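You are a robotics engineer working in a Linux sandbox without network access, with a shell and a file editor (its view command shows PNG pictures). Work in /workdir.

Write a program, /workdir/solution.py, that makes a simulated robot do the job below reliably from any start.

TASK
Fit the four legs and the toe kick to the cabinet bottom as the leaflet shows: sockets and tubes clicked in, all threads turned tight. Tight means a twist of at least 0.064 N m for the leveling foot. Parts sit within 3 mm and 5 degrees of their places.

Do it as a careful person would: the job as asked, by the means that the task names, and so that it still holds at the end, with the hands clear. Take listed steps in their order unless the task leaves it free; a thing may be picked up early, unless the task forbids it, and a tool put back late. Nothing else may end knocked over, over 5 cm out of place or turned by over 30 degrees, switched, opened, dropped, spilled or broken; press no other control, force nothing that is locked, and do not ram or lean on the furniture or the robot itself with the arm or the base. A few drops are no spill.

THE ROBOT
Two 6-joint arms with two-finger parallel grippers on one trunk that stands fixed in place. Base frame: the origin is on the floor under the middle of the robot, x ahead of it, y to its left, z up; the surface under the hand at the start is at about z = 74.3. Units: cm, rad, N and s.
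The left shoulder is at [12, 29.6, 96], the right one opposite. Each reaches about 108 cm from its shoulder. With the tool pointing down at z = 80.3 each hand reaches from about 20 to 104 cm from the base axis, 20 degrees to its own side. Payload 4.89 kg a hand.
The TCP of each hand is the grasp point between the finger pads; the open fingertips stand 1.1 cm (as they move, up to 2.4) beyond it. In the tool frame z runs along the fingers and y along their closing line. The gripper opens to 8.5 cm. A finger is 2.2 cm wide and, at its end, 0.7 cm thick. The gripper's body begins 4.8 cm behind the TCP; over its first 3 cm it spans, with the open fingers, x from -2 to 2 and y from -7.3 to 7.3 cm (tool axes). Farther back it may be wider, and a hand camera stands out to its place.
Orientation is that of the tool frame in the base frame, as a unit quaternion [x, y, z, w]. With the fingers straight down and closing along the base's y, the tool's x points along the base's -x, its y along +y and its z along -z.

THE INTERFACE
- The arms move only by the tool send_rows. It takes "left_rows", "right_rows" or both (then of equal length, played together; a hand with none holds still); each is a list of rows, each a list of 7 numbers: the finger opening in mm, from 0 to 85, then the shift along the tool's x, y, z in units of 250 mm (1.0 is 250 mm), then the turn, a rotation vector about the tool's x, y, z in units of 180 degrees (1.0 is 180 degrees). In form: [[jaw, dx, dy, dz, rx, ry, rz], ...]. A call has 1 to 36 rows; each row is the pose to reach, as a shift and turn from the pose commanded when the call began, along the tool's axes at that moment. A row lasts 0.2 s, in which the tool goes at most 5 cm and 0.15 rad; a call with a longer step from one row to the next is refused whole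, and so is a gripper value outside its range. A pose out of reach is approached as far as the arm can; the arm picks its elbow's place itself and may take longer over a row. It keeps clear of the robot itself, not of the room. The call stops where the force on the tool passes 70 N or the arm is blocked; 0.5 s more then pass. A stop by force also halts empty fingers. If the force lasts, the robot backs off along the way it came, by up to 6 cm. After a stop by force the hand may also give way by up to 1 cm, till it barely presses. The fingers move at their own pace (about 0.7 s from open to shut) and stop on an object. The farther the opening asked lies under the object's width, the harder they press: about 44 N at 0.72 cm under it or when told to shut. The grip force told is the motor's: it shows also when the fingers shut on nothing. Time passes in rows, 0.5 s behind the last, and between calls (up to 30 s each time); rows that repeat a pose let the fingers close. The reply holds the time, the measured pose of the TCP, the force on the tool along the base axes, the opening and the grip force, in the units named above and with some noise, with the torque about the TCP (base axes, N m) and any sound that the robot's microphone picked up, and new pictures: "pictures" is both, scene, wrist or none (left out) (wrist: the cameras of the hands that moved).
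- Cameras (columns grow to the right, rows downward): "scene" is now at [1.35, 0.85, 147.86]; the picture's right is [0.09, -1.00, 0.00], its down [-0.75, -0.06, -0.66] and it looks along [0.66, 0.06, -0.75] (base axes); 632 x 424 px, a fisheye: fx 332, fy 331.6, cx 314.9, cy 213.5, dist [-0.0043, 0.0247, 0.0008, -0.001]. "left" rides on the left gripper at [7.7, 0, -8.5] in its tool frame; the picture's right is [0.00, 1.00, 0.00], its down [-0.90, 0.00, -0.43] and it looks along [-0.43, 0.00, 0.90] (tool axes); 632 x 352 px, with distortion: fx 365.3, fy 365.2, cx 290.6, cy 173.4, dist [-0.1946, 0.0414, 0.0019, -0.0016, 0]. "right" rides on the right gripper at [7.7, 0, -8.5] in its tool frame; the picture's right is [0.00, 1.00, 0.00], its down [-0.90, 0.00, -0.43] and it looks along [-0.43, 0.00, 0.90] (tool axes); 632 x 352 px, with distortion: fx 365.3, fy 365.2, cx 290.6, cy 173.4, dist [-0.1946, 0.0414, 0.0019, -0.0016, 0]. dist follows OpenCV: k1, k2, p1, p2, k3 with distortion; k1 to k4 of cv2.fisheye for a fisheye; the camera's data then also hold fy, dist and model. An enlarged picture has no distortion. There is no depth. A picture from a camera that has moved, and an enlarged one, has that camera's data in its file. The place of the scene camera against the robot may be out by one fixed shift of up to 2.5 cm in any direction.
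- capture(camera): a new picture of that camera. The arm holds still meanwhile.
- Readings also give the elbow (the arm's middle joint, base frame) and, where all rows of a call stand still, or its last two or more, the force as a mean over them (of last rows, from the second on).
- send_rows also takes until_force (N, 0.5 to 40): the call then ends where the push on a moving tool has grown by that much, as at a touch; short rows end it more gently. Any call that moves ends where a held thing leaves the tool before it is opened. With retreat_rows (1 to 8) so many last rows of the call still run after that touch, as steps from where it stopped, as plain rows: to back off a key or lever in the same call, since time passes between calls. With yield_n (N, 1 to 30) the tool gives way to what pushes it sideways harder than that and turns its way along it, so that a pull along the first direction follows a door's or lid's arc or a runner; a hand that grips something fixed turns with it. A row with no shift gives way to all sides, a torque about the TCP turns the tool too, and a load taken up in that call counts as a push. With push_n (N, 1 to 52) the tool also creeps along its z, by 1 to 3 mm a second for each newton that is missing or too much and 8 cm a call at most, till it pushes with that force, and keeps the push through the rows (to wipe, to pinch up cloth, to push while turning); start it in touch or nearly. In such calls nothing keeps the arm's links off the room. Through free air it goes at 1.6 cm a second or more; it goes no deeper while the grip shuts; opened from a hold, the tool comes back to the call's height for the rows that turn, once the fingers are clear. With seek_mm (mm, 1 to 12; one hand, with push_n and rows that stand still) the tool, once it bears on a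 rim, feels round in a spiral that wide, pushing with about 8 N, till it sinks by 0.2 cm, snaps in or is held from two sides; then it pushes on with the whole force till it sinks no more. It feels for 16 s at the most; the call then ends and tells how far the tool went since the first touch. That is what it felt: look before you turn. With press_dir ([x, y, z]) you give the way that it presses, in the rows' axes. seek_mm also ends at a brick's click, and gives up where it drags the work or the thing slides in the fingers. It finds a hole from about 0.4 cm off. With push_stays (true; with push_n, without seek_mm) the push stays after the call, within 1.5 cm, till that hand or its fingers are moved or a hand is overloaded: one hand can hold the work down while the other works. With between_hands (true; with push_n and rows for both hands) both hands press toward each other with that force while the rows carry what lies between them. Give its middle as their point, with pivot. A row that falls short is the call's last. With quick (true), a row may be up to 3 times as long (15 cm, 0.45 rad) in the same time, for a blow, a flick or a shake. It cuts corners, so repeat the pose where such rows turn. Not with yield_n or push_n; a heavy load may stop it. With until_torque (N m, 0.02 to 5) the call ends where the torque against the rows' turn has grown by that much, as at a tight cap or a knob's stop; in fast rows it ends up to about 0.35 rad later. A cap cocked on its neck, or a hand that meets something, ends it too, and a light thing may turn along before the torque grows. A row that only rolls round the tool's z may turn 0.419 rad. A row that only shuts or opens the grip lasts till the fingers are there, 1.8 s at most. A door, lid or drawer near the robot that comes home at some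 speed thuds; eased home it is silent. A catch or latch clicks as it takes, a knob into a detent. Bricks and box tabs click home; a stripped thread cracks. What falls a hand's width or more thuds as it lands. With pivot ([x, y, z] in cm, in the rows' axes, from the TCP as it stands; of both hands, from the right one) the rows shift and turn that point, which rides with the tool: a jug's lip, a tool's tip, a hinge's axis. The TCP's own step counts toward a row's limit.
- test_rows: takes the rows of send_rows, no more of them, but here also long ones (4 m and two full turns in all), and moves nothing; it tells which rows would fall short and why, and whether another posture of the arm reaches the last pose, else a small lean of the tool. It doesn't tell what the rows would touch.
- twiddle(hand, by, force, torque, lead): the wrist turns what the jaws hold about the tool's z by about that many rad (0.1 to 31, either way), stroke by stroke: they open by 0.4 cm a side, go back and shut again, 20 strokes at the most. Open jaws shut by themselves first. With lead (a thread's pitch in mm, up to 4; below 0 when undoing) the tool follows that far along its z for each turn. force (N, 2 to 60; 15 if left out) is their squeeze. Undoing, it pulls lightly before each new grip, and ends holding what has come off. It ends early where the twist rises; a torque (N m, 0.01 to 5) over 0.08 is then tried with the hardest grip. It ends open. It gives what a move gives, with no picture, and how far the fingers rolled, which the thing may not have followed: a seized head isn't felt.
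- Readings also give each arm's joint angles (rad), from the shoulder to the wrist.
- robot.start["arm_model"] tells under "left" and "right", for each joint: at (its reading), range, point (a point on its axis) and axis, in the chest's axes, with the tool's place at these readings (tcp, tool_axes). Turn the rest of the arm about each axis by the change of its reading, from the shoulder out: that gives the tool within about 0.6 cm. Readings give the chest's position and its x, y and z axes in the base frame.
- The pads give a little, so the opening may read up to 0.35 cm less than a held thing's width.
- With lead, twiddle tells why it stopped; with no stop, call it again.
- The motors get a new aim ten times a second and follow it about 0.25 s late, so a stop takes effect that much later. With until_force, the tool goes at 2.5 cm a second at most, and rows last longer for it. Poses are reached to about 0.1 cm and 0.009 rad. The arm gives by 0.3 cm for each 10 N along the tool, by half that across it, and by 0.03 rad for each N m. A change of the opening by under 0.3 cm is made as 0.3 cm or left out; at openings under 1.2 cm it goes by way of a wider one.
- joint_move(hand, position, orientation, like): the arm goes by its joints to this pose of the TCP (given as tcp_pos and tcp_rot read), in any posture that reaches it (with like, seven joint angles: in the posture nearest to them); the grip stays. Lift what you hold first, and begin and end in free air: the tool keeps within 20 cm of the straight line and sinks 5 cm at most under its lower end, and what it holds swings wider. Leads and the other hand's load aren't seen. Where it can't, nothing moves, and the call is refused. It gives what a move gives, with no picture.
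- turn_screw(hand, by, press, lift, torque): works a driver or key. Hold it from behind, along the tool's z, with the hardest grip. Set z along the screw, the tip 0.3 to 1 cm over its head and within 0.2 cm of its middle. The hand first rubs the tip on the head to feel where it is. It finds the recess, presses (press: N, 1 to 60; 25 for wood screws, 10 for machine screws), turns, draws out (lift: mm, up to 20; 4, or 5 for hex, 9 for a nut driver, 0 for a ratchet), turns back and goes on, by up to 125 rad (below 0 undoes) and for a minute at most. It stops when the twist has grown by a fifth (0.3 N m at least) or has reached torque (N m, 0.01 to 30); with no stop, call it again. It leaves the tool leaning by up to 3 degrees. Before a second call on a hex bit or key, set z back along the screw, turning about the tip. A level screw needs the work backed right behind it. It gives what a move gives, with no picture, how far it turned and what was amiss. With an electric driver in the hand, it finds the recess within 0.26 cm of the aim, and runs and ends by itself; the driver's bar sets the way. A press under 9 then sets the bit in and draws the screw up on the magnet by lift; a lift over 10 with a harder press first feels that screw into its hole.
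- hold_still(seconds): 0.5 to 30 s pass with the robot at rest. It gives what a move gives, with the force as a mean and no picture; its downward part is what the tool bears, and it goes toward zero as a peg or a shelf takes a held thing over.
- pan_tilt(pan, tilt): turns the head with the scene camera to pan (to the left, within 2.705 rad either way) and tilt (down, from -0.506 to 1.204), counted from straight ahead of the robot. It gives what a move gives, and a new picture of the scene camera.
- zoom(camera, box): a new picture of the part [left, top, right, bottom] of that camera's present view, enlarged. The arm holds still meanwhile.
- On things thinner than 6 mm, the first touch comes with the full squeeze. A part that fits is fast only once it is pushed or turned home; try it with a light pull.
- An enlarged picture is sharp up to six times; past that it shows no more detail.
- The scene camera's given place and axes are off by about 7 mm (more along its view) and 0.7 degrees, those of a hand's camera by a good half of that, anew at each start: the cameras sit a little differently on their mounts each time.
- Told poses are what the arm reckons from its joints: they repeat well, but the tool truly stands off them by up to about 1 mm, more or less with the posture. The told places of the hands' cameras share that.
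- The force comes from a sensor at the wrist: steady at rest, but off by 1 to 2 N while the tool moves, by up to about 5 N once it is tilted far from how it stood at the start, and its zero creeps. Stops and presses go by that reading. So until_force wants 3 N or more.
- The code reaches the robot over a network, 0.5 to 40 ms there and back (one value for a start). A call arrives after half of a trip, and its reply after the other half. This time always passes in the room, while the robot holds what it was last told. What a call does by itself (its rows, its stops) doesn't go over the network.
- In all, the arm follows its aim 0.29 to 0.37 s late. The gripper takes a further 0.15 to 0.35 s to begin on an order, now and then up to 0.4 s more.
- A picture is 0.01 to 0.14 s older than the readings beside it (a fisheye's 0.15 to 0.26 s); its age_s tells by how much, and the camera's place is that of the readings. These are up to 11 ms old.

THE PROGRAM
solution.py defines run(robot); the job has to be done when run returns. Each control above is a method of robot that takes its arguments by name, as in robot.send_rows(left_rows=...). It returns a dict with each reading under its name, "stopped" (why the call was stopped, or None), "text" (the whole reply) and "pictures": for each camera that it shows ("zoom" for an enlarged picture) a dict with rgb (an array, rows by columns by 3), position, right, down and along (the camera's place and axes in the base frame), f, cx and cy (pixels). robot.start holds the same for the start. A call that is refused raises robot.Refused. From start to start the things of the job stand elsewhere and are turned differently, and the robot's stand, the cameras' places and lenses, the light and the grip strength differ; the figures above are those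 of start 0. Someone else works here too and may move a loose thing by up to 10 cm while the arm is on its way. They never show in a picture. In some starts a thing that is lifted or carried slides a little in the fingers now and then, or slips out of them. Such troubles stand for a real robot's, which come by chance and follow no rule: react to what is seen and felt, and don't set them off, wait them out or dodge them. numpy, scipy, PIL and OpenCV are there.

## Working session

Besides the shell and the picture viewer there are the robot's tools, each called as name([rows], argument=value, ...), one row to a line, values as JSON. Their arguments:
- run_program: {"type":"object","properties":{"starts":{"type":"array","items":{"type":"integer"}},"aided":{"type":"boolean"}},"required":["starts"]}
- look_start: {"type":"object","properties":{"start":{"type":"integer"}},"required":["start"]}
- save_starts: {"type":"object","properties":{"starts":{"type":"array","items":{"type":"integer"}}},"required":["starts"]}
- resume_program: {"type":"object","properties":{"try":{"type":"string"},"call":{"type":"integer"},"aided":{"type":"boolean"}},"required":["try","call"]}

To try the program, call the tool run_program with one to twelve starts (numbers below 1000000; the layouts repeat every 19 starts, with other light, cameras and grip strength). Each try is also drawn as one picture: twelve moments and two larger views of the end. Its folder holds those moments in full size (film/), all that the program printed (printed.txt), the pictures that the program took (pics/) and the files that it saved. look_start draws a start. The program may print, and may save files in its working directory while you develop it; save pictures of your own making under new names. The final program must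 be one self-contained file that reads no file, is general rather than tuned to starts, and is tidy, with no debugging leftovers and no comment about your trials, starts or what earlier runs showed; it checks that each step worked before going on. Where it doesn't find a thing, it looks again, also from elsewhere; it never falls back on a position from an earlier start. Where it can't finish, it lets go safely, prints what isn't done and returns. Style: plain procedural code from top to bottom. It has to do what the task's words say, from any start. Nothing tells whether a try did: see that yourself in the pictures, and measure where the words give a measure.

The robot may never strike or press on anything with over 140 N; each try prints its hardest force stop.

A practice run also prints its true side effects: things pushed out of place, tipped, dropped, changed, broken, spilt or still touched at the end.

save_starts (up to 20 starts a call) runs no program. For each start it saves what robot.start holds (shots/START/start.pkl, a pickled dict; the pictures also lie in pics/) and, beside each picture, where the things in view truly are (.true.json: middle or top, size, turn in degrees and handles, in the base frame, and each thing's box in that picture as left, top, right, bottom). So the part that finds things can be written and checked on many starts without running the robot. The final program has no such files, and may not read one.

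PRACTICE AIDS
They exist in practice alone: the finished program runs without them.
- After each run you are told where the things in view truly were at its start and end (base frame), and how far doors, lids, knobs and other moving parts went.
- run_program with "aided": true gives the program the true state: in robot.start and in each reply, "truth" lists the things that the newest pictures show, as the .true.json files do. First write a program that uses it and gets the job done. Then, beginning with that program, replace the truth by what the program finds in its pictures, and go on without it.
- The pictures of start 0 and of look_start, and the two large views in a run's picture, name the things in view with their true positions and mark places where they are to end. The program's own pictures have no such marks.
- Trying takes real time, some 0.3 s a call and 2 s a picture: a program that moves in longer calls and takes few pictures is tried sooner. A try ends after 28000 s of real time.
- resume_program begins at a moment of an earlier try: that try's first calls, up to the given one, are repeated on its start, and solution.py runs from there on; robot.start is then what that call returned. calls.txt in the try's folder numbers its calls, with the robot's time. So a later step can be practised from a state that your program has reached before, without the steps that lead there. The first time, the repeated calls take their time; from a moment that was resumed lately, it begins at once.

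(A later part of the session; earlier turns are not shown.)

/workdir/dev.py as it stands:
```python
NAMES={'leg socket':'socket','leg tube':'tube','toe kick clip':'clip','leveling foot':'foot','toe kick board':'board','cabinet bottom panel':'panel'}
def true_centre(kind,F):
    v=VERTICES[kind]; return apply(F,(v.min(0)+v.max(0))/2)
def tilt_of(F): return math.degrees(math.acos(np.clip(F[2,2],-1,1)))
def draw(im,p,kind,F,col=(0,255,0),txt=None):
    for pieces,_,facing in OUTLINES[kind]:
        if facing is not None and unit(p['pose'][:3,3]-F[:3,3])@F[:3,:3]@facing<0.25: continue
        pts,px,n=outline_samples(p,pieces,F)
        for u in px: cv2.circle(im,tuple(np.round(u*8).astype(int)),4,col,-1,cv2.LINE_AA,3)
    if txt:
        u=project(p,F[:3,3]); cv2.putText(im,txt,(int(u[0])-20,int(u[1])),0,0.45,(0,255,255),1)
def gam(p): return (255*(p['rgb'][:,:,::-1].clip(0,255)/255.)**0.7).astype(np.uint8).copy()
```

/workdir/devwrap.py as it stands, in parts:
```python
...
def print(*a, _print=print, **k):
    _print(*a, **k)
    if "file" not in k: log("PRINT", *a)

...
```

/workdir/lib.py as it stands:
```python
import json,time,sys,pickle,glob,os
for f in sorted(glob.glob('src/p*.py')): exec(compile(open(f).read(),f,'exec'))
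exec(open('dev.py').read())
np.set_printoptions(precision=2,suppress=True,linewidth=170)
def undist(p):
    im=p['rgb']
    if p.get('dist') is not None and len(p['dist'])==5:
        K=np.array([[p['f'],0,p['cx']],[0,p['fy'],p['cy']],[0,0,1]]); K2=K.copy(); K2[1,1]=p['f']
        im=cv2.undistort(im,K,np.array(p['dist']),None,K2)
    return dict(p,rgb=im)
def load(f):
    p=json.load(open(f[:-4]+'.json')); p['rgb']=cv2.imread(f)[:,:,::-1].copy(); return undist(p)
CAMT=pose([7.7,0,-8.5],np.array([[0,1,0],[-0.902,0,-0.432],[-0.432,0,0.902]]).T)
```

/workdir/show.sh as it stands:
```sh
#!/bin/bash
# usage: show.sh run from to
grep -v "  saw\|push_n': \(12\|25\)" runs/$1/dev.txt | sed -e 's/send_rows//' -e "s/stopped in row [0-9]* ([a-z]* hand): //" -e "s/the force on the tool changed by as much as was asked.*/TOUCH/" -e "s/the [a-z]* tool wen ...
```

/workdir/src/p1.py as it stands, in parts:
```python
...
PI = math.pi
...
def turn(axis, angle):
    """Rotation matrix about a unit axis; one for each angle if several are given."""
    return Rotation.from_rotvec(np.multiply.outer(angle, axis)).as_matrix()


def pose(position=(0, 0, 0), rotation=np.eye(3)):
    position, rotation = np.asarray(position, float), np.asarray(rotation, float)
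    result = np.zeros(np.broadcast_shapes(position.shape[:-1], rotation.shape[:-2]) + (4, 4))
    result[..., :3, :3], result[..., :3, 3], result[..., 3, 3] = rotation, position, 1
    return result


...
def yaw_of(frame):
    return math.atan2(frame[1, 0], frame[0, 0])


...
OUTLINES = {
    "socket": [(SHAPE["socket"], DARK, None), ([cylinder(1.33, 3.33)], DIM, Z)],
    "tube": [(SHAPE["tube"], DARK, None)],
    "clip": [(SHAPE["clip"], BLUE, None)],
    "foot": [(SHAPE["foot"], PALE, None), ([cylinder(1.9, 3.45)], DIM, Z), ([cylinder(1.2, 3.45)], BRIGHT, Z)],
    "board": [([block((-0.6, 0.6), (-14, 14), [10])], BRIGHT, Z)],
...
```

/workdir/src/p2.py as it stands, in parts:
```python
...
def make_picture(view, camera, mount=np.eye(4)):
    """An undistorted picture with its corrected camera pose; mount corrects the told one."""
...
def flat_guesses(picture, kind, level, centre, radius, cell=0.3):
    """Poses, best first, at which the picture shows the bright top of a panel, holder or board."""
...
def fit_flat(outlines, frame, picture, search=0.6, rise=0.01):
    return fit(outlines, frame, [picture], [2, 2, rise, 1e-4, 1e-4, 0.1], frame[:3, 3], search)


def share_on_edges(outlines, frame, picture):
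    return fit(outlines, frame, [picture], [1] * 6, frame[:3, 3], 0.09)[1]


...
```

run_program(starts=[1,4,7,9,10,12], aided=true)

```text
start 1: the program ran to its end; ended at 1159 s after 383 calls; force stops 0; side effects: none; picture: runs/015_start1/film.png
truly, at the start (base frame, cm): toe kick clip middle [60.3, -34.5, 75.2], turned 168.0 degrees; toe kick clip middle [74.0, -38.9, 75.2], turned -94.0 degrees; toe kick board middle [81.4, -21.5, 79.5], turned -90.0 degrees; leg socket middle [67.0, 34.5, 75.8], turned 85.0 degrees; leg tube middle [51.8, 22.3, 75.7], turned 145.0 degrees; leveling foot middle [52.9, -3.2, 75.7], turned 10.0 degrees; leg socket middle [55.9, 48.2, 75.8], turned 15.0 degrees; leg tube middle [78.7, 44.4, 75.7], turned -78.0 degrees; leveling foot middle [56.2, -25.6, 75.7], turned -8.0 degrees; leg socket middle [64.3, 46.9, 75.8], turned 82.0 degrees; leg tube middle [65.5, 62.5, 75.7], turned -177.0 degrees; leveling foot middle [90.7, -16.3, 75.7], turned 30.0 degrees; leg socket middle [78.4, 57.1, 75.8], turned -162.0 degrees; leg tube middle [93.7, 47.8, 75.7], turned -165.0 degrees; leveling foot middle [75.0, -11.6, 75.7], turned -1.0 degrees; cabinet bottom panel middle [71.5, 11.0, 75.2], turned -90.0 degrees
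truly, at the end (base frame, cm): toe kick clip middle [65.2, 1.6, 79.9], turned -97.0 degrees; toe kick clip middle [65.9, 21.2, 79.9], turned -97.0 degrees; toe kick board middle [62.3, 11.8, 81.1], turned -92.0 degrees; leg socket middle [81.1, 20.6, 77.0], turned 88.0 degrees; leg tube middle [81.1, 20.6, 81.2], turned -144.0 degrees; leveling foot middle [80.5, 1.0, 85.3], turned -159.0 degrees; leg socket middle [66.7, 21.0, 77.0], turned -2.0 degrees; leg tube middle [80.5, 1.0, 81.2], turned 151.0 degrees; leveling foot middle [66.1, 1.4, 85.3], turned -92.0 degrees; leg socket middle [80.5, 1.0, 77.0], turned -1.0 degrees; leg tube middle [66.1, 1.4, 81.2], turned 154.0 degrees; leveling foot middle [66.7, 21.0, 85.3], turned -114.0 degrees; leg socket middle [66.1, 1.4, 77.0], turned 178.0 degrees; leg tube middle [66.7, 21.0, 81.2], turned 158.0 degrees; leveling foot middle [81.1, 20.6, 85.3], turned -159.0 degrees
Trouble: the clip stuck on the tube
The legs and the toe kick are fitted.
END calls 383 time 1159.3 cpu 43 fitted 14

start 4: the program ran to its end; ended at 16 s after 14 calls; force stops 0; side effects: none; picture: runs/015_start4/film.png
truly, at the start (base frame, cm): toe kick clip middle [79.7, -18.9, 75.2], turned 47.0 degrees; toe kick clip middle [78.9, -30.8, 75.2], turned 145.0 degrees; toe kick board middle [86.4, -16.5, 79.5], turned -90.0 degrees; leg socket middle [85.5, 44.4, 75.8], turned 4.0 degrees; leg tube middle [82.9, 37.9, 75.7], turned 1.0 degrees; leveling foot middle [78.9, -7.8, 76.5], turned 87.0 degrees; leg socket middle [71.3, 67.7, 75.8], turned -169.0 degrees; leg tube middle [70.3, 59.5, 75.7], turned 11.0 degrees; leveling foot middle [58.4, -21.9, 75.7], turned 18.0 degrees; leg socket middle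 [98.0, 51.7, 75.8], turned 170.0 degrees; leg tube middle [94.9, 40.2, 75.7], turned -29.0 degrees; leveling foot middle [70.0, -23.8, 75.7], turned -177.0 degrees; leg socket middle [76.8, 47.5, 75.8], turned -82.0 degrees; leg tube middle [66.1, 46.1, 75.7], turned 31.0 degrees; leveling foot middle [68.4, -37.5, 75.7], turned -67.0 degrees; cabinet bottom panel middle [76.5, 16.0, 75.2], turned -90.0 degrees
truly, at the end (base frame, cm): toe kick clip middle [79.7, -18.9, 75.2], turned 47.0 degrees; toe kick clip middle [78.9, -30.8, 75.2], turned 145.0 degrees; toe kick board middle [86.4, -16.5, 79.5], turned -90.0 degrees; leg socket middle [85.5, 44.4, 75.8], turned 4.0 degrees; leg tube middle [82.9, 37.9, 75.7], turned 1.0 degrees; leveling foot middle [78.9, -7.8, 76.5], turned 87.0 degrees; leg socket middle [71.3, 67.7, 75.8], turned -169.0 degrees; leg tube middle [70.3, 59.5, 75.7], turned 11.0 degrees; leveling foot middle [58.4, -21.9, 75.7], turned 18.0 degrees; leg socket middle [98.0, 51.7, 75.8], turned 170.0 degrees; leg tube middle [94.9, 40.2, 75.7], turned -29.0 degrees; leveling foot middle [70.0, -23.8, 75.7], turned -177.0 degrees; leg socket middle [76.8, 47.5, 75.8], turned -82.0 degrees; leg tube middle [66.1, 46.1, 75.7], turned 31.0 degrees; leveling foot middle [68.4, -37.5, 75.7], turned -67.0 degrees
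Giving up, since the panel is not to be found. Not done: socket, socket, socket, socket, tube, tube, tube, tube, clip, clip, foot, foot, foot, foot, toe kick.
END calls 14 time 16.5 cpu 4 fitted 0

start 7: the program ran to its end; ended at 603 s after 252 calls; force stops 0; side effects: pressed on deck frame with the arm or base; picture: runs/015_start7/film.png
truly, at the start (base frame, cm): toe kick clip middle [76.8, -46.0, 75.2], turned 175.0 degrees; toe kick clip middle [85.5, -34.1, 75.2], turned -164.0 degrees; toe kick board middle [91.4, -31.5, 79.5], turned -90.0 degrees; leg socket middle [73.9, 22.9, 75.8], turned 50.0 degrees; leg tube middle [85.5, 30.5, 75.7], turned 17.0 degrees; leveling foot middle [63.8, -20.6, 75.7], turned -30.0 degrees; leg socket middle [75.2, 31.9, 75.8], turned -105.0 degrees; leg tube middle [84.7, 22.9, 75.7], turned -157.0 degrees; leveling foot middle [85.2, -26.0, 75.7], turned -164.0 degrees; leg socket middle [85.7, 39.6, 75.8], turned -27.0 degrees; leg tube middle [104.6, 23.2, 75.7], turned 119.0 degrees; leveling foot middle [71.0, -18.0, 75.7], turned -175.0 degrees; leg socket middle [100.6, 47.8, 75.8], turned 168.0 degrees; leg tube middle [68.9, 44.2, 75.7], turned -128.0 degrees; leveling foot middle [64.3, -35.9, 76.5], turned 138.0 degrees; cabinet bottom panel middle [81.5, 1.0, 75.2], turned -90.0 degrees
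truly, at the end (base frame, cm): toe kick clip middle [76.8, -46.0, 75.2], turned 175.0 degrees; toe kick clip middle [85.5, -34.1, 75.2], turned -164.0 degrees; toe kick board middle [91.4, -31.5, 79.5], turned -90.0 degrees; leg socket middle [76.3, 10.8, 77.0], turned 90.0 degrees; leg tube middle [90.7, -8.8, 81.2], turned 144.0 degrees; leveling foot middle [63.8, -20.6, 75.7], turned -30.0 degrees; leg socket middle [90.7, -8.8, 77.0], turned 180.0 degrees; leg tube middle [90.7, 10.8, 81.2], turned 168.0 degrees; leveling foot middle [85.2, -26.0, 75.7], turned -164.0 degrees; leg socket middle [90.7, 10.8, 77.0], turned -90.0 degrees; leg tube middle [76.3, -8.8, 81.2], turned 139.0 degrees; leveling foot middle [71.0, -18.0, 75.7], turned -175.0 degrees; leg socket middle [76.3, -8.8, 77.0], turned 90.0 degrees; leg tube middle [68.9, 44.2, 75.7], turned -128.0 degrees; leveling foot middle [64.3, -35.9, 76.5], turned 138.0 degrees
Trouble: the fingers met something on the way to the tube
Trouble: the fingers met something on the way to the tube
Trouble: the fingers met something on the way to the tube
Trouble: the fingers met something on the way to the tube
Trouble: the fingers met something on the way to the tube
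Trouble: the fingers met something on the way to the tube
Trouble: the fingers met something on the way to the tube
Trouble: the fingers met something on the way to the tube
Giving up, since a step failed six times. Not done: tube, clip, clip, foot, foot, foot, foot, toe kick.
END calls 252 time 603.5 cpu 107 fitted 7

start 9: the program ran to its end; ended at 1192 s after 350 calls; force stops 1, the hardest at 82 N; side effects: none; picture: runs/015_start9/film.png
truly, at the start (base frame, cm): toe kick clip middle [65.8, -23.9, 75.2], turned 88.0 degrees; toe kick clip middle [68.6, -35.1, 75.2], turned 24.0 degrees; toe kick board middle [91.4, -16.5, 79.5], turned -90.0 degrees; leg socket middle [67.6, 63.5, 75.8], turned 99.0 degrees; leg tube middle [67.0, 40.1, 75.7], turned -10.0 degrees; leveling foot middle [69.4, -7.4, 76.7], turned -90.0 degrees; leg socket middle [69.6, 53.1, 75.8], turned -96.0 degrees; leg tube middle [77.1, 66.1, 75.7], turned -159.0 degrees; leveling foot middle [78.2, -22.7, 75.7], turned -76.0 degrees; leg socket middle [88.3, 52.4, 75.8], turned 164.0 degrees; leg tube middle [80.4, 39.6, 75.7], turned 107.0 degrees; leveling foot middle [61.8, 1.2, 75.7], turned 71.0 degrees; leg socket middle [103.1, 38.6, 75.8], turned 91.0 degrees; leg tube middle [105.6, 55.6, 75.7], turned 83.0 degrees; leveling foot middle [83.9, -10.6, 75.7], turned 64.0 degrees; cabinet bottom panel middle [81.5, 16.0, 75.2], turned -90.0 degrees
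truly, at the end (base frame, cm): toe kick clip middle [75.5, 26.5, 79.9], turned -91.0 degrees; toe kick clip middle [75.1, 6.9, 79.9], turned -91.0 degrees; toe kick board middle [72.0, 16.9, 81.1], turned -91.0 degrees; leg socket middle [90.7, 26.2, 77.0], turned 89.0 degrees; leg tube middle [90.3, 6.6, 81.2], turned 159.0 degrees; leveling foot middle [76.3, 26.5, 85.3], turned 121.0 degrees; leg socket middle [76.3, 26.5, 77.0], turned -91.0 degrees; leg tube middle [75.9, 6.9, 81.2], turned 161.0 degrees; leveling foot middle [75.9, 6.9, 85.3], turned 115.0 degrees; leg socket middle [90.3, 6.6, 77.0], turned 89.0 degrees; leg tube middle [90.7, 26.2, 81.2], turned -155.0 degrees; leveling foot middle [90.7, 26.2, 85.3], turned -83.0 degrees; leg socket middle [75.9, 6.9, 77.0], turned 88.0 degrees; leg tube middle [76.3, 26.5, 81.2], turned 177.0 degrees; leveling foot middle [90.3, 6.6, 85.3], turned -102.0 degrees
Trouble: the left arm was stopped: stopped in row 2 (left hand): the force on the tool passed its limit at 82 N (the readings are from after the stop); the commanded pose is now the measured one
The legs and the toe kick are fitted.
END calls 350 time 1192.4 cpu 68 fitted 14

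start 10: the program ran to its end; ended at 16 s after 14 calls; force stops 0; side effects: none; picture: runs/015_start10/film.png
truly, at the start (base frame, cm): toe kick clip middle [78.8, -48.2, 75.2], turned 89.0 degrees; toe kick board middle [91.4, -36.5, 79.5], turned -90.0 degrees; leg socket middle [72.0, 21.9, 75.8], turned 11.0 degrees; leg tube middle [79.8, 23.5, 75.7], turned 77.0 degrees; leveling foot middle [69.8, -42.8, 75.7], turned 88.0 degrees; leg socket middle [75.3, 39.8, 75.8], turned 172.0 degrees; leg tube middle [84.2, 39.9, 75.7], turned -72.0 degrees; leveling foot middle [103.6, -28.4, 75.7], turned 159.0 degrees; leg socket middle [63.5, 8.2, 75.8], turned 88.0 degrees; leg tube middle [81.1, 14.2, 75.7], turned -13.0 degrees; leveling foot middle [85.2, -25.1, 75.7], turned 19.0 degrees; leg socket middle [93.6, 17.4, 75.8], turned -55.0 degrees; leg tube middle [100.7, 21.4, 75.7], turned 70.0 degrees; leveling foot middle [72.7, -56.2, 75.7], turned 54.0 degrees; cabinet bottom panel middle [81.5, -4.0, 75.2], turned -90.0 degrees
truly, at the end (base frame, cm): toe kick clip middle [78.8, -48.2, 75.2], turned 89.0 degrees; toe kick board middle [91.4, -36.5, 79.5], turned -90.0 degrees; leg socket middle [72.0, 21.9, 75.8], turned 11.0 degrees; leg tube middle [79.8, 23.5, 75.7], turned 77.0 degrees; leveling foot middle [69.8, -42.8, 75.7], turned 88.0 degrees; leg socket middle [75.3, 39.8, 75.8], turned 172.0 degrees; leg tube middle [84.2, 39.9, 75.7], turned -72.0 degrees; leveling foot middle [103.6, -28.4, 75.7], turned 159.0 degrees; leg socket middle [63.5, 8.2, 75.8], turned 88.0 degrees; leg tube middle [81.1, 14.2, 75.7], turned -13.0 degrees; leveling foot middle [85.2, -25.1, 75.7], turned 19.0 degrees; leg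 socket middle [93.6, 17.4, 75.8], turned -55.0 degrees; leg tube middle [100.7, 21.4, 75.7], turned 70.0 degrees; leveling foot middle [72.7, -56.2, 75.7], turned 54.0 degrees
Giving up, since the panel is not to be found. Not done: socket, socket, socket, socket, tube, tube, tube, tube, clip, clip, foot, foot, foot, foot, toe kick.
END calls 14 time 16.0 cpu 5 fitted 0

start 12: the program ran to its end; ended at 689 s after 303 calls; force stops 0; side effects: none; picture: runs/015_start12/film.png
truly, at the start (base frame, cm): toe kick clip middle [75.6, -41.2, 75.2], turned 96.0 degrees; toe kick clip middle [97.7, -21.8, 75.2], turned -155.0 degrees; toe kick board middle [91.4, -31.5, 79.5], turned -90.0 degrees; leg socket middle [79.8, 48.8, 75.8], turned -58.0 degrees; leg tube middle [85.3, 25.5, 75.7], turned -32.0 degrees; leveling foot middle [61.5, -13.3, 75.7], turned -126.0 degrees; leg socket middle [65.9, 29.2, 75.8], turned 21.0 degrees; leg tube middle [75.7, 34.5, 75.7], turned -21.0 degrees; leveling foot middle [64.7, -28.9, 75.7], turned -32.0 degrees; leg socket middle [75.0, 22.8, 75.8], turned 92.0 degrees; leg tube middle [100.9, 16.3, 75.7], turned 112.0 degrees; leveling foot middle [81.9, -21.4, 75.7], turned -84.0 degrees; leg socket middle [98.5, 34.3, 75.8], turned 168.0 degrees; leg tube middle [87.2, 37.7, 75.7], turned 53.0 degrees; leveling foot middle [82.2, -51.8, 75.7], turned 175.0 degrees; cabinet bottom panel middle [81.5, 1.0, 75.2], turned -90.0 degrees
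truly, at the end (base frame, cm): toe kick clip middle [75.4, -8.8, 79.9], turned -91.0 degrees; toe kick clip middle [97.7, -21.8, 75.2], turned -155.0 degrees; toe kick board middle [91.4, -31.5, 79.5], turned -90.0 degrees; leg socket middle [90.7, 10.8, 77.0], turned -89.0 degrees; leg tube middle [76.3, -8.8, 81.2], turned 158.0 degrees; leveling foot middle [61.5, -13.3, 75.7], turned -126.0 degrees; leg socket middle [90.7, -8.8, 77.0], turned 0.0 degrees; leg tube middle [90.7, -8.8, 81.2], turned 163.0 degrees; leveling foot middle [64.7, -28.9, 75.7], turned -32.0 degrees; leg socket middle [76.3, -8.8, 77.0], turned 91.0 degrees; leg tube middle [76.3, 10.8, 81.2], turned 135.0 degrees; leveling foot middle [81.9, -21.4, 75.7], turned -84.0 degrees; leg socket middle [76.3, 10.8, 77.0], turned -180.0 degrees; leg tube middle [90.7, 10.8, 81.2], turned 150.0 degrees; leveling foot middle [82.2, -51.8, 75.7], turned 175.0 degrees
Trouble: the clip stuck on the tube
Trouble: the clip lies where no hand can take it
Trouble: the clip lies where no hand can take it
Trouble: the clip lies where no hand can take it
Trouble: the clip lies where no hand can take it
Trouble: the clip lies where no hand can take it
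Trouble: the clip lies where no hand can take it
Giving up, since a step failed six times. Not done: clip, foot, foot, foot, foot, toe kick.
END calls 303 time 689.2 cpu 70 fitted 9
```

```bash
cd /workdir; ls runs/015_start4/pics runs/015_start10/pics | head -40; python3 - <<'EOF'
from PIL import Image
import glob
W=Image.new('RGB',(1600,800))
for r,k in enumerate((4,10)):
    fs=sorted(glob.glob('runs/015_start%d/pics/*zoom.png'%k))[:4]
    for c,f in enumerate(fs): W.paste(Image.open(f).convert('RGB').resize((400,400)),(400*c,400*r))
W.save('tmp/a.png')
EOF
```

```text
runs/015_start10/pics:
000_left.json
000_left.png
000_right.json
000_right.png
000_scene.json
000_scene.png
003_scene.json
003_scene.png
004_zoom.json
004_zoom.png
005_scene.json
005_scene.png
006_zoom.json
006_zoom.png
007_scene.json
007_scene.png
008_zoom.json
008_zoom.png
009_scene.json
009_scene.png
010_zoom.json
010_zoom.png
011_scene.json
011_scene.png
012_zoom.json
012_zoom.png
013_scene.json
013_scene.png
014_zoom.json
014_zoom.png

runs/015_start4/pics:
000_left.json
000_left.png
000_right.json
000_right.png
000_scene.json
000_scene.png
003_scene.json
```

View /workdir/tmp/a.png

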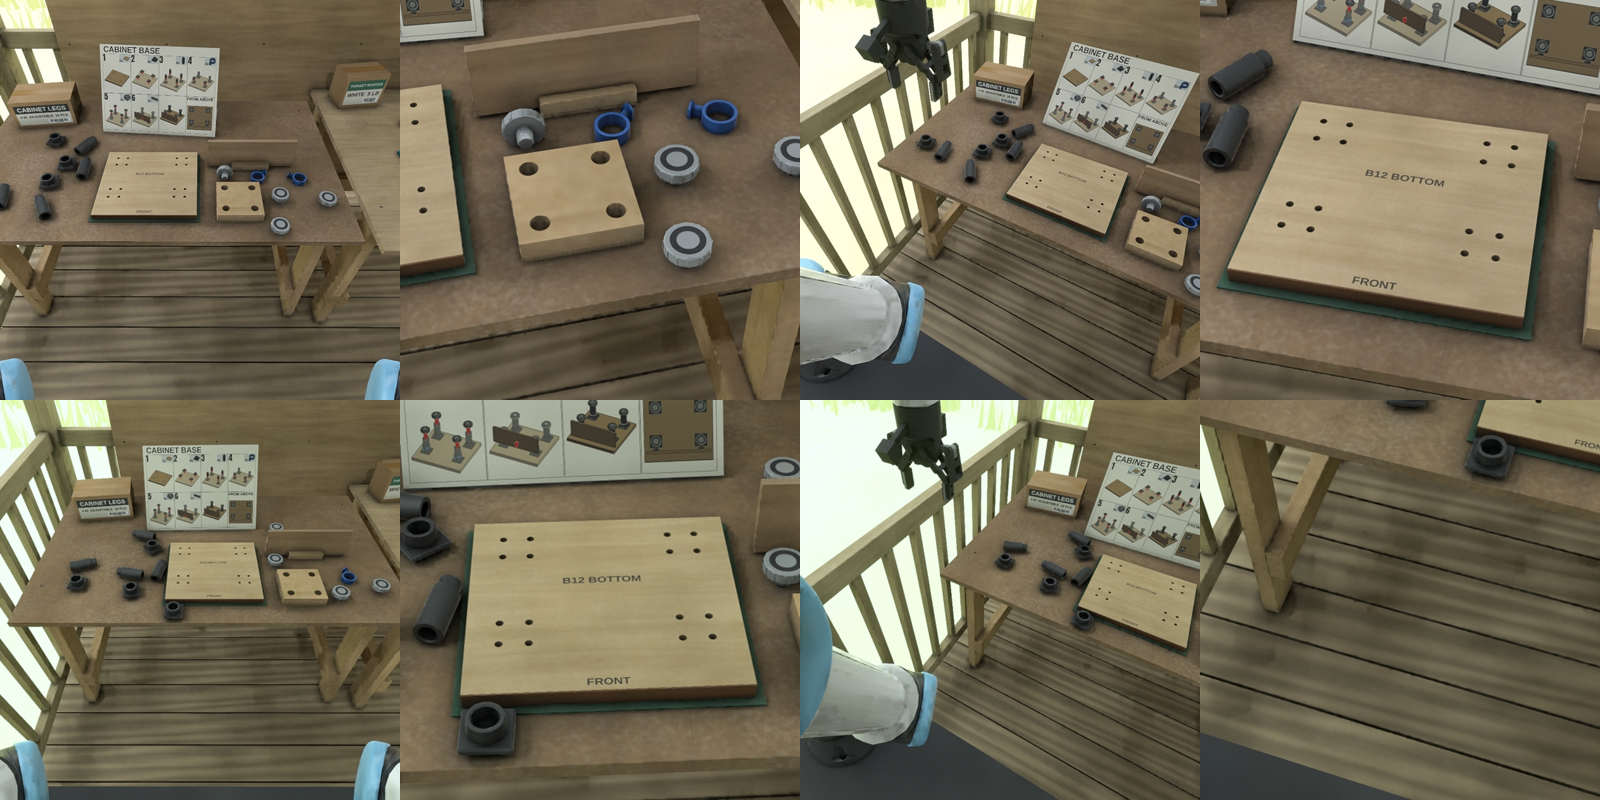

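```bash
cd /workdir && cat > t13.py <<'EOF'
exec(open('lib.py').read())
for k,ns in ((4,(4,10)),(10,(4,6)),(1,(4,6)),(7,(4,6)),(9,(4,6)),(12,(4,6))):
    fs=sorted(glob.glob(f'runs/015_start{k}/pics/*zoom.png'))
    P={4:(76.5,16),10:(81.5,-4),1:(71.5,11),7:(81.5,1),9:(81.5,16),12:(81.5,1)}[k]
    for n in ns:
        f=f'runs/015_start{k}/pics/{n:03d}_zoom.png'; p=make_picture(load(f),'scene')
        out=OUTLINES['panel'][:1] if n==4 else OUTLINES['panel']
        for rise in (0.01,2):
            s=''
            for g in flat_guesses(p,'panel',76.1,(70,0) if n==4 else P,30 if n==4 else 6)[:2]:
                for h in (0,1)[:1+(n>4)]:
                    F,_=fit_flat(out,g@pose(rotation=turn(Z,h*PI)),p,0.9,rise)
                    s+=' | %s %.2f'%((F[:3,3]-[*P,76.1]).round(1),yaw_of(F))+''.join(' %.2f'%share_on_edges([o],F,p) for o in out)
            print(k,n,rise,s[:200])
EOF
python3 t13.py
```

```text
4 4 0.01  | [ 0.8 -0.   0. ] -0.00 0.50 | [ -8.6 -31.   -0. ] 0.00 0.57
4 4 2  | [-1.  -0.1  2.2] -0.00 1.00 | [-10.3 -31.2   1.5] 0.06 0.32
4 10 0.01  | [ 0.8 -0.   0. ] -0.00 0.50 0.07 | [ 1.8 -0.   0. ] 3.14 0.50 0.05 | [1.3 4.4 0. ] -0.04 0.09 0.10 | [0.9 4.7 0. ] 3.14 0.27 0.08
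4 10 2  | [-1.   0.   2.2] -0.00 0.79 0.77 | [-1.   0.   2.2] 3.14 1.00 0.01 | [-1.2  3.2  2.4] -0.00 0.48 0.34 | [-1.2  3.8  2.5] 3.14 0.52 0.08
10 4 0.01  | [ 2.3 -0.3  0. ] 0.00 1.00 | [ 2.4 -4.4  0. ] -0.00 0.56
10 4 2  | [ 1.9 -0.3  0.5] -0.00 1.00 | [ 1.6 -4.4  0.8] 0.00 0.59
10 6 0.01  | [ 2.6 -0.6  0. ] -0.00 0.39 0.61 | [ 3.4 -0.6  0. ] 3.14 0.24 0.30 | [ 2.6 -4.5  0. ] -0.00 0.26 0.08 | [ 2.6 -4.6  0. ] 3.14 0.27 0.10
10 6 2  | [ 2.1 -0.6  0.5] -0.00 0.96 0.85 | [ 2.9 -0.6  0.5] 3.14 0.47 0.42 | [ 2.  -4.3  0.7] -0.00 0.49 0.09 | [ 2.  -4.5  0.6] 3.14 0.49 0.07
1 4 0.01  | [0.5 0.7 0. ] -0.01 0.76 | [ -9.  -30.1   0. ] -0.01 0.48
1 4 2  | [-0.1  0.7  0.8] -0.01 1.00 | [ -7.6 -30.3  -2.1] -0.01 0.64
1 6 0.01  | [0.4 1.  0. ] -0.01 0.51 0.58 | [0.5 1.2 0. ] 3.13 0.76 0.00 | [0.5 4.3 0. ] -0.01 0.47 0.29 | [0.5 5.1 0. ] 3.13 0.48 0.08
1 6 2  | [-0.2  1.   0.7] -0.01 0.75 1.00 | [-0.1  1.   0.7] 3.13 0.78 0.00 | [0.2 4.2 0.3] -0.01 0.47 0.35 | [0.3 5.  0.3] 3.13 0.50 0.08
7 4 0.01  | [ 0.   2.7 -0. ] 0.00 0.78 | [ 0.  -1.1 -0. ] -0.00 0.36
7 4 2  | [ 0.1  2.8 -0.1] 0.00 0.92 | [ 1. -1. -1.] 0.00 0.56
7 6 0.01  | [-0.4  2.7 -0. ] 0.00 0.56 0.74 | [ 0.5  2.7 -0. ] -3.14 0.47 0.36 | [-0.  -1.2 -0. ] 0.00 0.28 0.10 | [-0.  -1.2 -0. ] -3.14 0.28 0.08
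7 6 2  | [-0.1  2.7 -0.3] 0.00 0.74 0.89 | [ 0.7  2.7 -0.2] -3.14 0.47 0.43 | [ 1.1 -1.4 -1.3] 0.00 0.47 0.08 | [ 1.1 -1.4 -1.3] -3.14 0.47 0.08
9 4 0.01  | [ 0.6 -1.2  0. ] -0.01 0.62 | [-41.2 -19.4  -0. ] -0.01 0.57
9 4 2  | [-0.1 -1.2  0.7] -0.01 1.00 | [-41.1 -19.5  -0.3] -0.01 0.57
9 6 0.01  | [ 0.5 -0.7  0. ] -0.01 0.42 0.60 | [ 0.9 -0.7  0. ] -3.14 0.26 0.14 | [0.6 2.7 0. ] -0.02 0.22 0.21 | [0.5 3.3 0. ] 3.13 0.30 0.07
9 6 2  | [-0.  -0.8  0.5] -0.01 0.93 0.82 | [ 0.  -0.8  0.5] 3.14 0.94 0.00 | [0.1 2.4 0.5] -0.01 0.48 0.35 | [0.1 3.1 0.5] 3.13 0.50 0.06
12 4 0.01  | [-0.7 -1.6  0. ] 0.00 0.93 | [-0.7  2.6  0. ] 0.00 0.58
12 4 2  | [-1.2 -1.5  0.5] 0.00 1.00 | [-0.8  2.5  0. ] 0.00 0.58
12 6 0.01  | [-1.  -1.6  0. ] 0.00 0.56 0.87 | [-0.9 -1.6  0. ] -3.14 0.69 0.00 | [-0.9  2.3 -0. ] 0.00 0.47 0.09 | [-1.   2.4 -0. ] -3.14 0.46 0.10
12 6 2  | [-1.4 -1.6  0.3] 0.00 0.76 1.00 | [-0.6 -1.6  0.4] -3.14 0.48 0.50 | [-0.6  2.4 -0.3] 0.00 0.49 0.09 | [-0.6  2.4 -0.3] -3.14 0.49 0.10
```

```bash
cd /workdir && ./show.sh 015_start1 0 400 | grep -v "panel share\|let go\|entered\|picked\|push_n': 38" | cut -c1-190 | sed -n '1,8p;60,135p'
```

```text
[17 t29] calibrated [ 0.23 0.62 -0.05] [0.27 0.15 0.28] [71.52 10.95 75.22] err[ 0.02 -0.05 0.02] tilt0/0 yaw-0.0/-90.0
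[30 t58] calibrated [ 0.2 -0.64 -0.13] [ 0.12 -0.22 0.5 ] [71.62 10.91 75.06] err[ 0.12 -0.09 -0.14] tilt0/0 yaw-0.2/-90.0
[30 t58] calibrated [1.15 0.29 0.59] [-0.12 -0.1 -0.48] [71.57 10.93 75.14] err[ 0.07 -0.07 -0.06] tilt0/0 yaw-0.1/-90.0
[35 t64] survey [71.62 10.88 75.14] tilt0 ccffffsssstttt
[35 t64] prepared: table 73.94 holder True board True walls [([104.0, 54.0], 86), ([100.0, 4.0], 107)]
[35 t64] ======== install socket (9.2, -9.8) cpu 13
[35 t64] plan ('socket', (9.2, -9.8)) left 0.5 [64.6 46.84 75.69] None grasp tilt 0.00
[37 t78] plan ('socket', (9.2, -9.8)) left 0.5 [64.44 46.94 75.7 ] left grasp tilt 0.00
[189 t381] l {'until_force': 7} [65.55 20.9 84.81] F [-5.5, 2.2, 0.8] T [-0.19, -0.33, -0.14] w 3.36 ["TOUCH
[190 t384] l {'push_n': 10, 'seek_mm': 4} [65.51 20.98 83.4 ] F [-5.2, 2.4, 2.4] T [-0.19, -0.3, -0.17] w 3.36 ['went: [0.02, 0.03, -1.34]', 'SANK']
[196 t392] ======== install clip (-5.2, -9.8) cpu 26
[196 t392] plan ('clip', (-5.2, -9.8)) right 0.5 [ 60.1 -35.43 75.09] None grasp tilt 0.00
[199 t401] plan ('clip', (-5.2, -9.8)) right 0.5 [ 60.18 -35.33 75.09] right grasp tilt 0.00
[201 t406] r {'until_force': 7} [ 60.14 -35.29 76.27] F [-0.8, 0.5, 0.3] T [-0.07, -0.1, 0.02] w 5.91 []
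[204 t413] held clip share 1.00 moved [-0.05 -0.04 0.01] [-0.7 0.6 1. ] [61.06 3.76 94.71] err[ 0.06 -0.14 0.01] tilt1/0 yaw1.0/-90.0
[208 t422] r {'until_force': 7} [66.41 1.05 86.11] F [-4.0, -0.4, 1.1] T [-0.11, -0.01, 0.03] w 4.29 []
[209 t423] r {'until_force': 7} [66.41 1.05 86.11] F [-4.2, -0.2, 1.0] T [-0.12, -0.02, 0.04] w 4.29 []
[210 t424] r {'until_force': 7} [66.4 1.03 85.16] F [-0.6, 0.5, 0.7] T [-0.07, 0.02, 0.03] w 4.29 ["TOUCH
[211 t425] r {'until_force': 14} [66.4 1.03 85.06] F [-3.4, -0.9, -0.6] T [-0.06, -0.02, 0.04] w 4.29 ["TOUCH
[211 t425] PRINT Trouble: the clip stuck on the tube
[212 t428] r {'until_force': 15} [66.48 1.03 90.47] F [-0.2, 0.5, -0.4] T [-0.06, -0.04, 0.03] w 4.29 []
[216 t433] survey [71.52 10.82 75.19] tilt0 cffff
[216 t433] ======== install clip (-5.2, -9.8) cpu 32
[217 t433] held clip share 0.99 moved [-0.03 -0.02 0.05] [-2.9 2.9 -1.1] [ 41.56 -41.49 116.86] err[ 0.06 -0.09 0.06] tilt5/3 yaw-45.2/-136.0
[220 t448] r {'until_force': 3.5} [73.33 10.73 78.4 ] F [-0.2, 0.8, -0.1] T [-0.09, -0.01, 0.02] w 4.2 ["TOUCH
[222 t450] plan ('clip', (-5.2, -9.8)) left 0.5 [73.48 10.79 77.29] None grasp tilt 0.00
[226 t461] plan ('clip', (-5.2, -9.8)) left 2.8 [73.72 10.77 76.92] left grasp tilt 0.30
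[228 t466] l {'until_force': 7} [73.84 10.73 78.39] F [0.9, -0.3, -0.7] T [0.05, 0.15, -0.03] w 5.91 []
[231 t472] held clip share 1.00 moved [-0.3 -0.16 0.45] [-4.2 7.1 0.6] [62.76 5.29 94.87] err[ 0.06 -0.01 0.07] tilt0/2 yaw0.0/-90.0
[235 t481] l {'until_force': 7} [66.8 1.36 86.06] F [0.5, -0.3, -0.5] T [0.07, 0.1, -0.01] w 4.32 []
[236 t482] l {'until_force': 7} [66.79 1.34 85.07] F [0.3, -0.6, -0.8] T [0.1, 0.13, -0.05] w 4.32 ["TOUCH
[237 t485] l {'until_force': 14} [66.72 1.33 81.13] F [-4.4, 1.2, 8.9] T [0.02, 0.31, -0.03] w 4.32 []
[240 t489] ======== install clip (-5.2, 9.8) cpu 33
[240 t489] plan ('clip', (-5.2, 9.8)) right 0.8 [ 74.83 -39.16 75.09] None grasp tilt 0.15
[244 t499] plan ('clip', (-5.2, 9.8)) right 0.8 [ 74.87 -39.06 75.09] right grasp tilt 0.15
[246 t504] r {'until_force': 7} [ 74.76 -39.11 76.43] F [-0.4, 0.1, -0.1] T [-0.02, -0.05, 0.04] w 5.91 []
[250 t512] held clip share 1.00 moved [-0.03 -0.01 -0.01] [ 0.1 -0.8 0.3] [64.2 15.14 94.44] err[ 0.1 -0.06 -0.16] tilt1/0 yaw0.1/-90.0
[254 t521] r {'until_force': 7} [66.44 20.72 86.29] F [-0.5, 0.6, -0.7] T [-0.1, -0.07, 0.03] w 4.2 []
[255 t522] r {'until_force': 7} [66.44 20.72 86.29] F [-0.5, 0.7, -1.1] T [-0.11, -0.09, 0.03] w 4.2 []
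[256 t525] r {'until_force': 7} [66.4 20.7 81.37] F [-0.4, 0.1, 0.0] T [-0.01, -0.02, 0.03] w 4.2 ["TOUCH
[258 t528] ======== install foot (9.2, -9.8) cpu 33
[258 t528] plan ('foot', (9.2, -9.8)) left 0.6 [52.93 -3.27 75.67] None grasp tilt 0.00
[262 t540] plan ('foot', (9.2, -9.8)) left 0.6 [52.95 -3.25 75.68] left grasp tilt 0.00
[264 t545] l {'until_force': 7} [52.93 -3.22 77.45] F [-0.1, -0.1, -0.6] T [0.02, -0.01, 0.01] w 6.69 []
[267 t551] held foot share 0.91 moved [-0.05 -0.01 0.09] [0. 0.1 0.8] [79.45 6.01 94.18] err[ 0.05 -0.09 -0.02] tilt0/0 yaw15.2/24.0
[271 t558] l {'until_force': 7} [80.85 1.15 88.43] F [-0.6, -0.4, 4.5] T [0.15, 0.18, 0.01] w 5.07 []
[272 t560] l {'push_n': 4} [80.82 1.09 88.37] F [-1.5, -0.1, 2.5] T [0.07, 0.05, 0.02] w 5.07 []
[275 t634] twiddle l {'hand': 'left', 'by': 25, 'torque': 0.11, 'lead': 4} [80.8 1.18 87.28] F [0.3, -0.1, -1.1] T [0.02, 0.04, 0.0] w 7.35 ['fingers rolled: 18.151', 'strokes: 7']
[276 t661] twiddle l {'hand': 'left', 'by': 25, 'torque': 0.11, 'lead': 4} [80.65 1.14 87.21] F [0.4, 0.0, -1.3] T [0.02, 0.06, 0.0] w 7.35 ['fingers rolled: 2.251', 'strokes: 3', 'stopped: 
[279 t666] l {'until_force': 4} [80.85 1.08 89.41] F [0.5, 0.1, -0.1] T [-0.03, 0.08, 0.01] w 2.61 ["TOUCH
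[280 t667] felt height 10.95
[280 t667] ======== install foot (9.2, 9.8) cpu 35
[280 t667] plan ('foot', (9.2, 9.8)) left 1.3 [ 74.98 -11.79 75.67] None grasp tilt 0.00
[282 t674] plan ('foot', (9.2, 9.8)) left 1.3 [ 75. -11.69 75.68] left grasp tilt 0.00
[284 t680] l {'until_force': 7} [ 75.01 -11.68 78.09] F [0.3, 0.0, -0.6] T [0.0, 0.06, 0.03] w 6.69 []
[287 t685] held foot share 0.88 moved [ 0.02 -0.01 0.1 ] [ 0.1 0. -0.8] [79.3 15.71 93.64] err[0. 0.01 0.04] tilt0/1 yaw14.4/13.0
[291 t692] l {'until_force': 7} [80.95 20.61 89.04] F [-1.0, 0.5, 4.9] T [0.05, 0.07, 0.02] w 5.04 []
[292 t694] l {'push_n': 4} [80.93 20.57 88.98] F [-0.7, -0.1, 3.2] T [0.06, 0.15, 0.02] w 5.04 []
[296 t770] twiddle l {'hand': 'left', 'by': 25, 'torque': 0.11, 'lead': 4} [80.9 20.62 87.27] F [0.7, -0.3, -0.9] T [0.04, 0.11, 0.0] w 7.41 ['fingers rolled: 18.151', 'strokes: 7']
[297 t796] twiddle l {'hand': 'left', 'by': 25, 'torque': 0.11, 'lead': 4} [80.91 20.67 87.16] F [0.4, -0.1, -0.8] T [0.02, 0.07, 0.0] w 7.41 ['fingers rolled: 2.251', 'strokes: 3', 'stopped
[300 t802] l {'until_force': 4} [80.97 20.58 89.42] F [0.0, -0.6, 0.2] T [0.1, 0.0, 0.0] w 2.67 ["TOUCH
[301 t803] felt height 10.94
[301 t803] ======== install foot (-5.2, -9.8) cpu 37
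[301 t803] plan ('foot', (-5.2, -9.8)) right 1.0 [ 56.24 -25.73 75.62] None grasp tilt 0.00
[305 t814] plan ('foot', (-5.2, -9.8)) right 1.0 [ 56.29 -25.66 75.62] right grasp tilt 0.00
[307 t822] r {'until_force': 7} [ 55.42 -27.09 77.02] F [-2.2, 0.8, -2.7] T [0.2, -0.34, -0.2] w 6.63 []
[311 t830] held foot share 0.98 moved [-0.08 -0.08 -0.04] [-0.2 -0.2 -1.5] [68.99 5.67 93.71] err[ 0.19 -0.13 -0.19] tilt0/0 yaw133.3/79.0
[313 t836] r {'until_force': 7} [66.26 1.14 88.78] F [-0.6, 0.8, -0.3] T [-0.25, 0.0, 0.05] w 5.01 ["TOUCH
[314 t838] r {'push_n': 4} [66.25 1.16 88.68] F [-3.9, -3.1, 5.3] T [-0.18, 0.19, 0.06] w 5.01 []
[318 t914] twiddle r {'hand': 'right', 'by': 25, 'torque': 0.11, 'lead': 4} [66.19 1.15 87.18] F [-0.2, 1.1, -0.3] T [-0.17, -0.05, 0.06] w 7.35 ['fingers rolled: 18.5', 'strokes: 7']
[319 t941] twiddle r {'hand': 'right', 'by': 25, 'torque': 0.11, 'lead': 4} [66.23 1.26 87.06] F [-0.6, 1.2, -0.7] T [-0.16, -0.11, 0.08] w 7.35 ['fingers rolled: 2.251', 'strokes: 3', 'stop
[322 t946] r {'until_force': 4} [66.33 1.18 89.41] F [-0.7, 0.6, 0.6] T [-0.11, -0.11, 0.06] w 2.55 ["TOUCH
[323 t947] felt height 10.93
[323 t947] ======== install foot (-5.2, 9.8) cpu 39
[323 t947] plan ('foot', (-5.2, 9.8)) left 5.6 STAGE [97.07 71.3 76.46] None grasp tilt 1.05
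[333 t973] plan ('foot', (-5.2, 9.8)) right 1.1 [ 90.77 -16.43 75.67] right grasp tilt 0.00
[335 t979] r {'until_force': 7} [ 90.75 -16.4 77.51] F [-0.5, 1.1, 0.4] T [-0.12, -0.09, 0.07] w 6.72 []
[338 t986] held foot share 1.00 moved [ 0.03 -0.08 -0.1 ] [-0.1 0.1 -0.7] [61.87 19.37 94.15] err[ 0.07 -0.03 -0.15] tilt0/0 yaw29.2/62.0
[342 t993] r {'until_force': 7} [66.71 20.91 88.4 ] F [-0.1, 4.0, 3.0] T [-0.2, -0.03, 0.05] w 5.04 []
[343 t995] r {'push_n': 4} [66.76 20.91 88.36] F [-0.6, 1.3, 3.4] T [-0.16, -0.05, 0.06] w 5.04 []
[346 t1067] twiddle r {'hand': 'right', 'by': 25, 'torque': 0.11, 'lead': 4} [66.71 20.88 87.15] F [-0.4, 0.9, -0.2] T [-0.14, -0.08, 0.05] w 7.41 ['fingers rolled: 18.5', 'strokes: 7']
[347 t1094] twiddle r {'hand': 'right', 'by': 25, 'torque': 0.11, 'lead': 4} [66.73 20.89 87.11] F [-0.9, 0.5, -0.1] T [-0.06, -0.14, 0.05] w 7.41 ['fingers rolled: 2.251', 'strokes: 3', 'st
[350 t1099] r {'until_force': 4} [66.83 20.8 89.38] F [0.1, 0.7, 1.2] T [-0.1, -0.01, 0.07] w 2.64 ["TOUCH
[351 t1100] felt height 10.93
```

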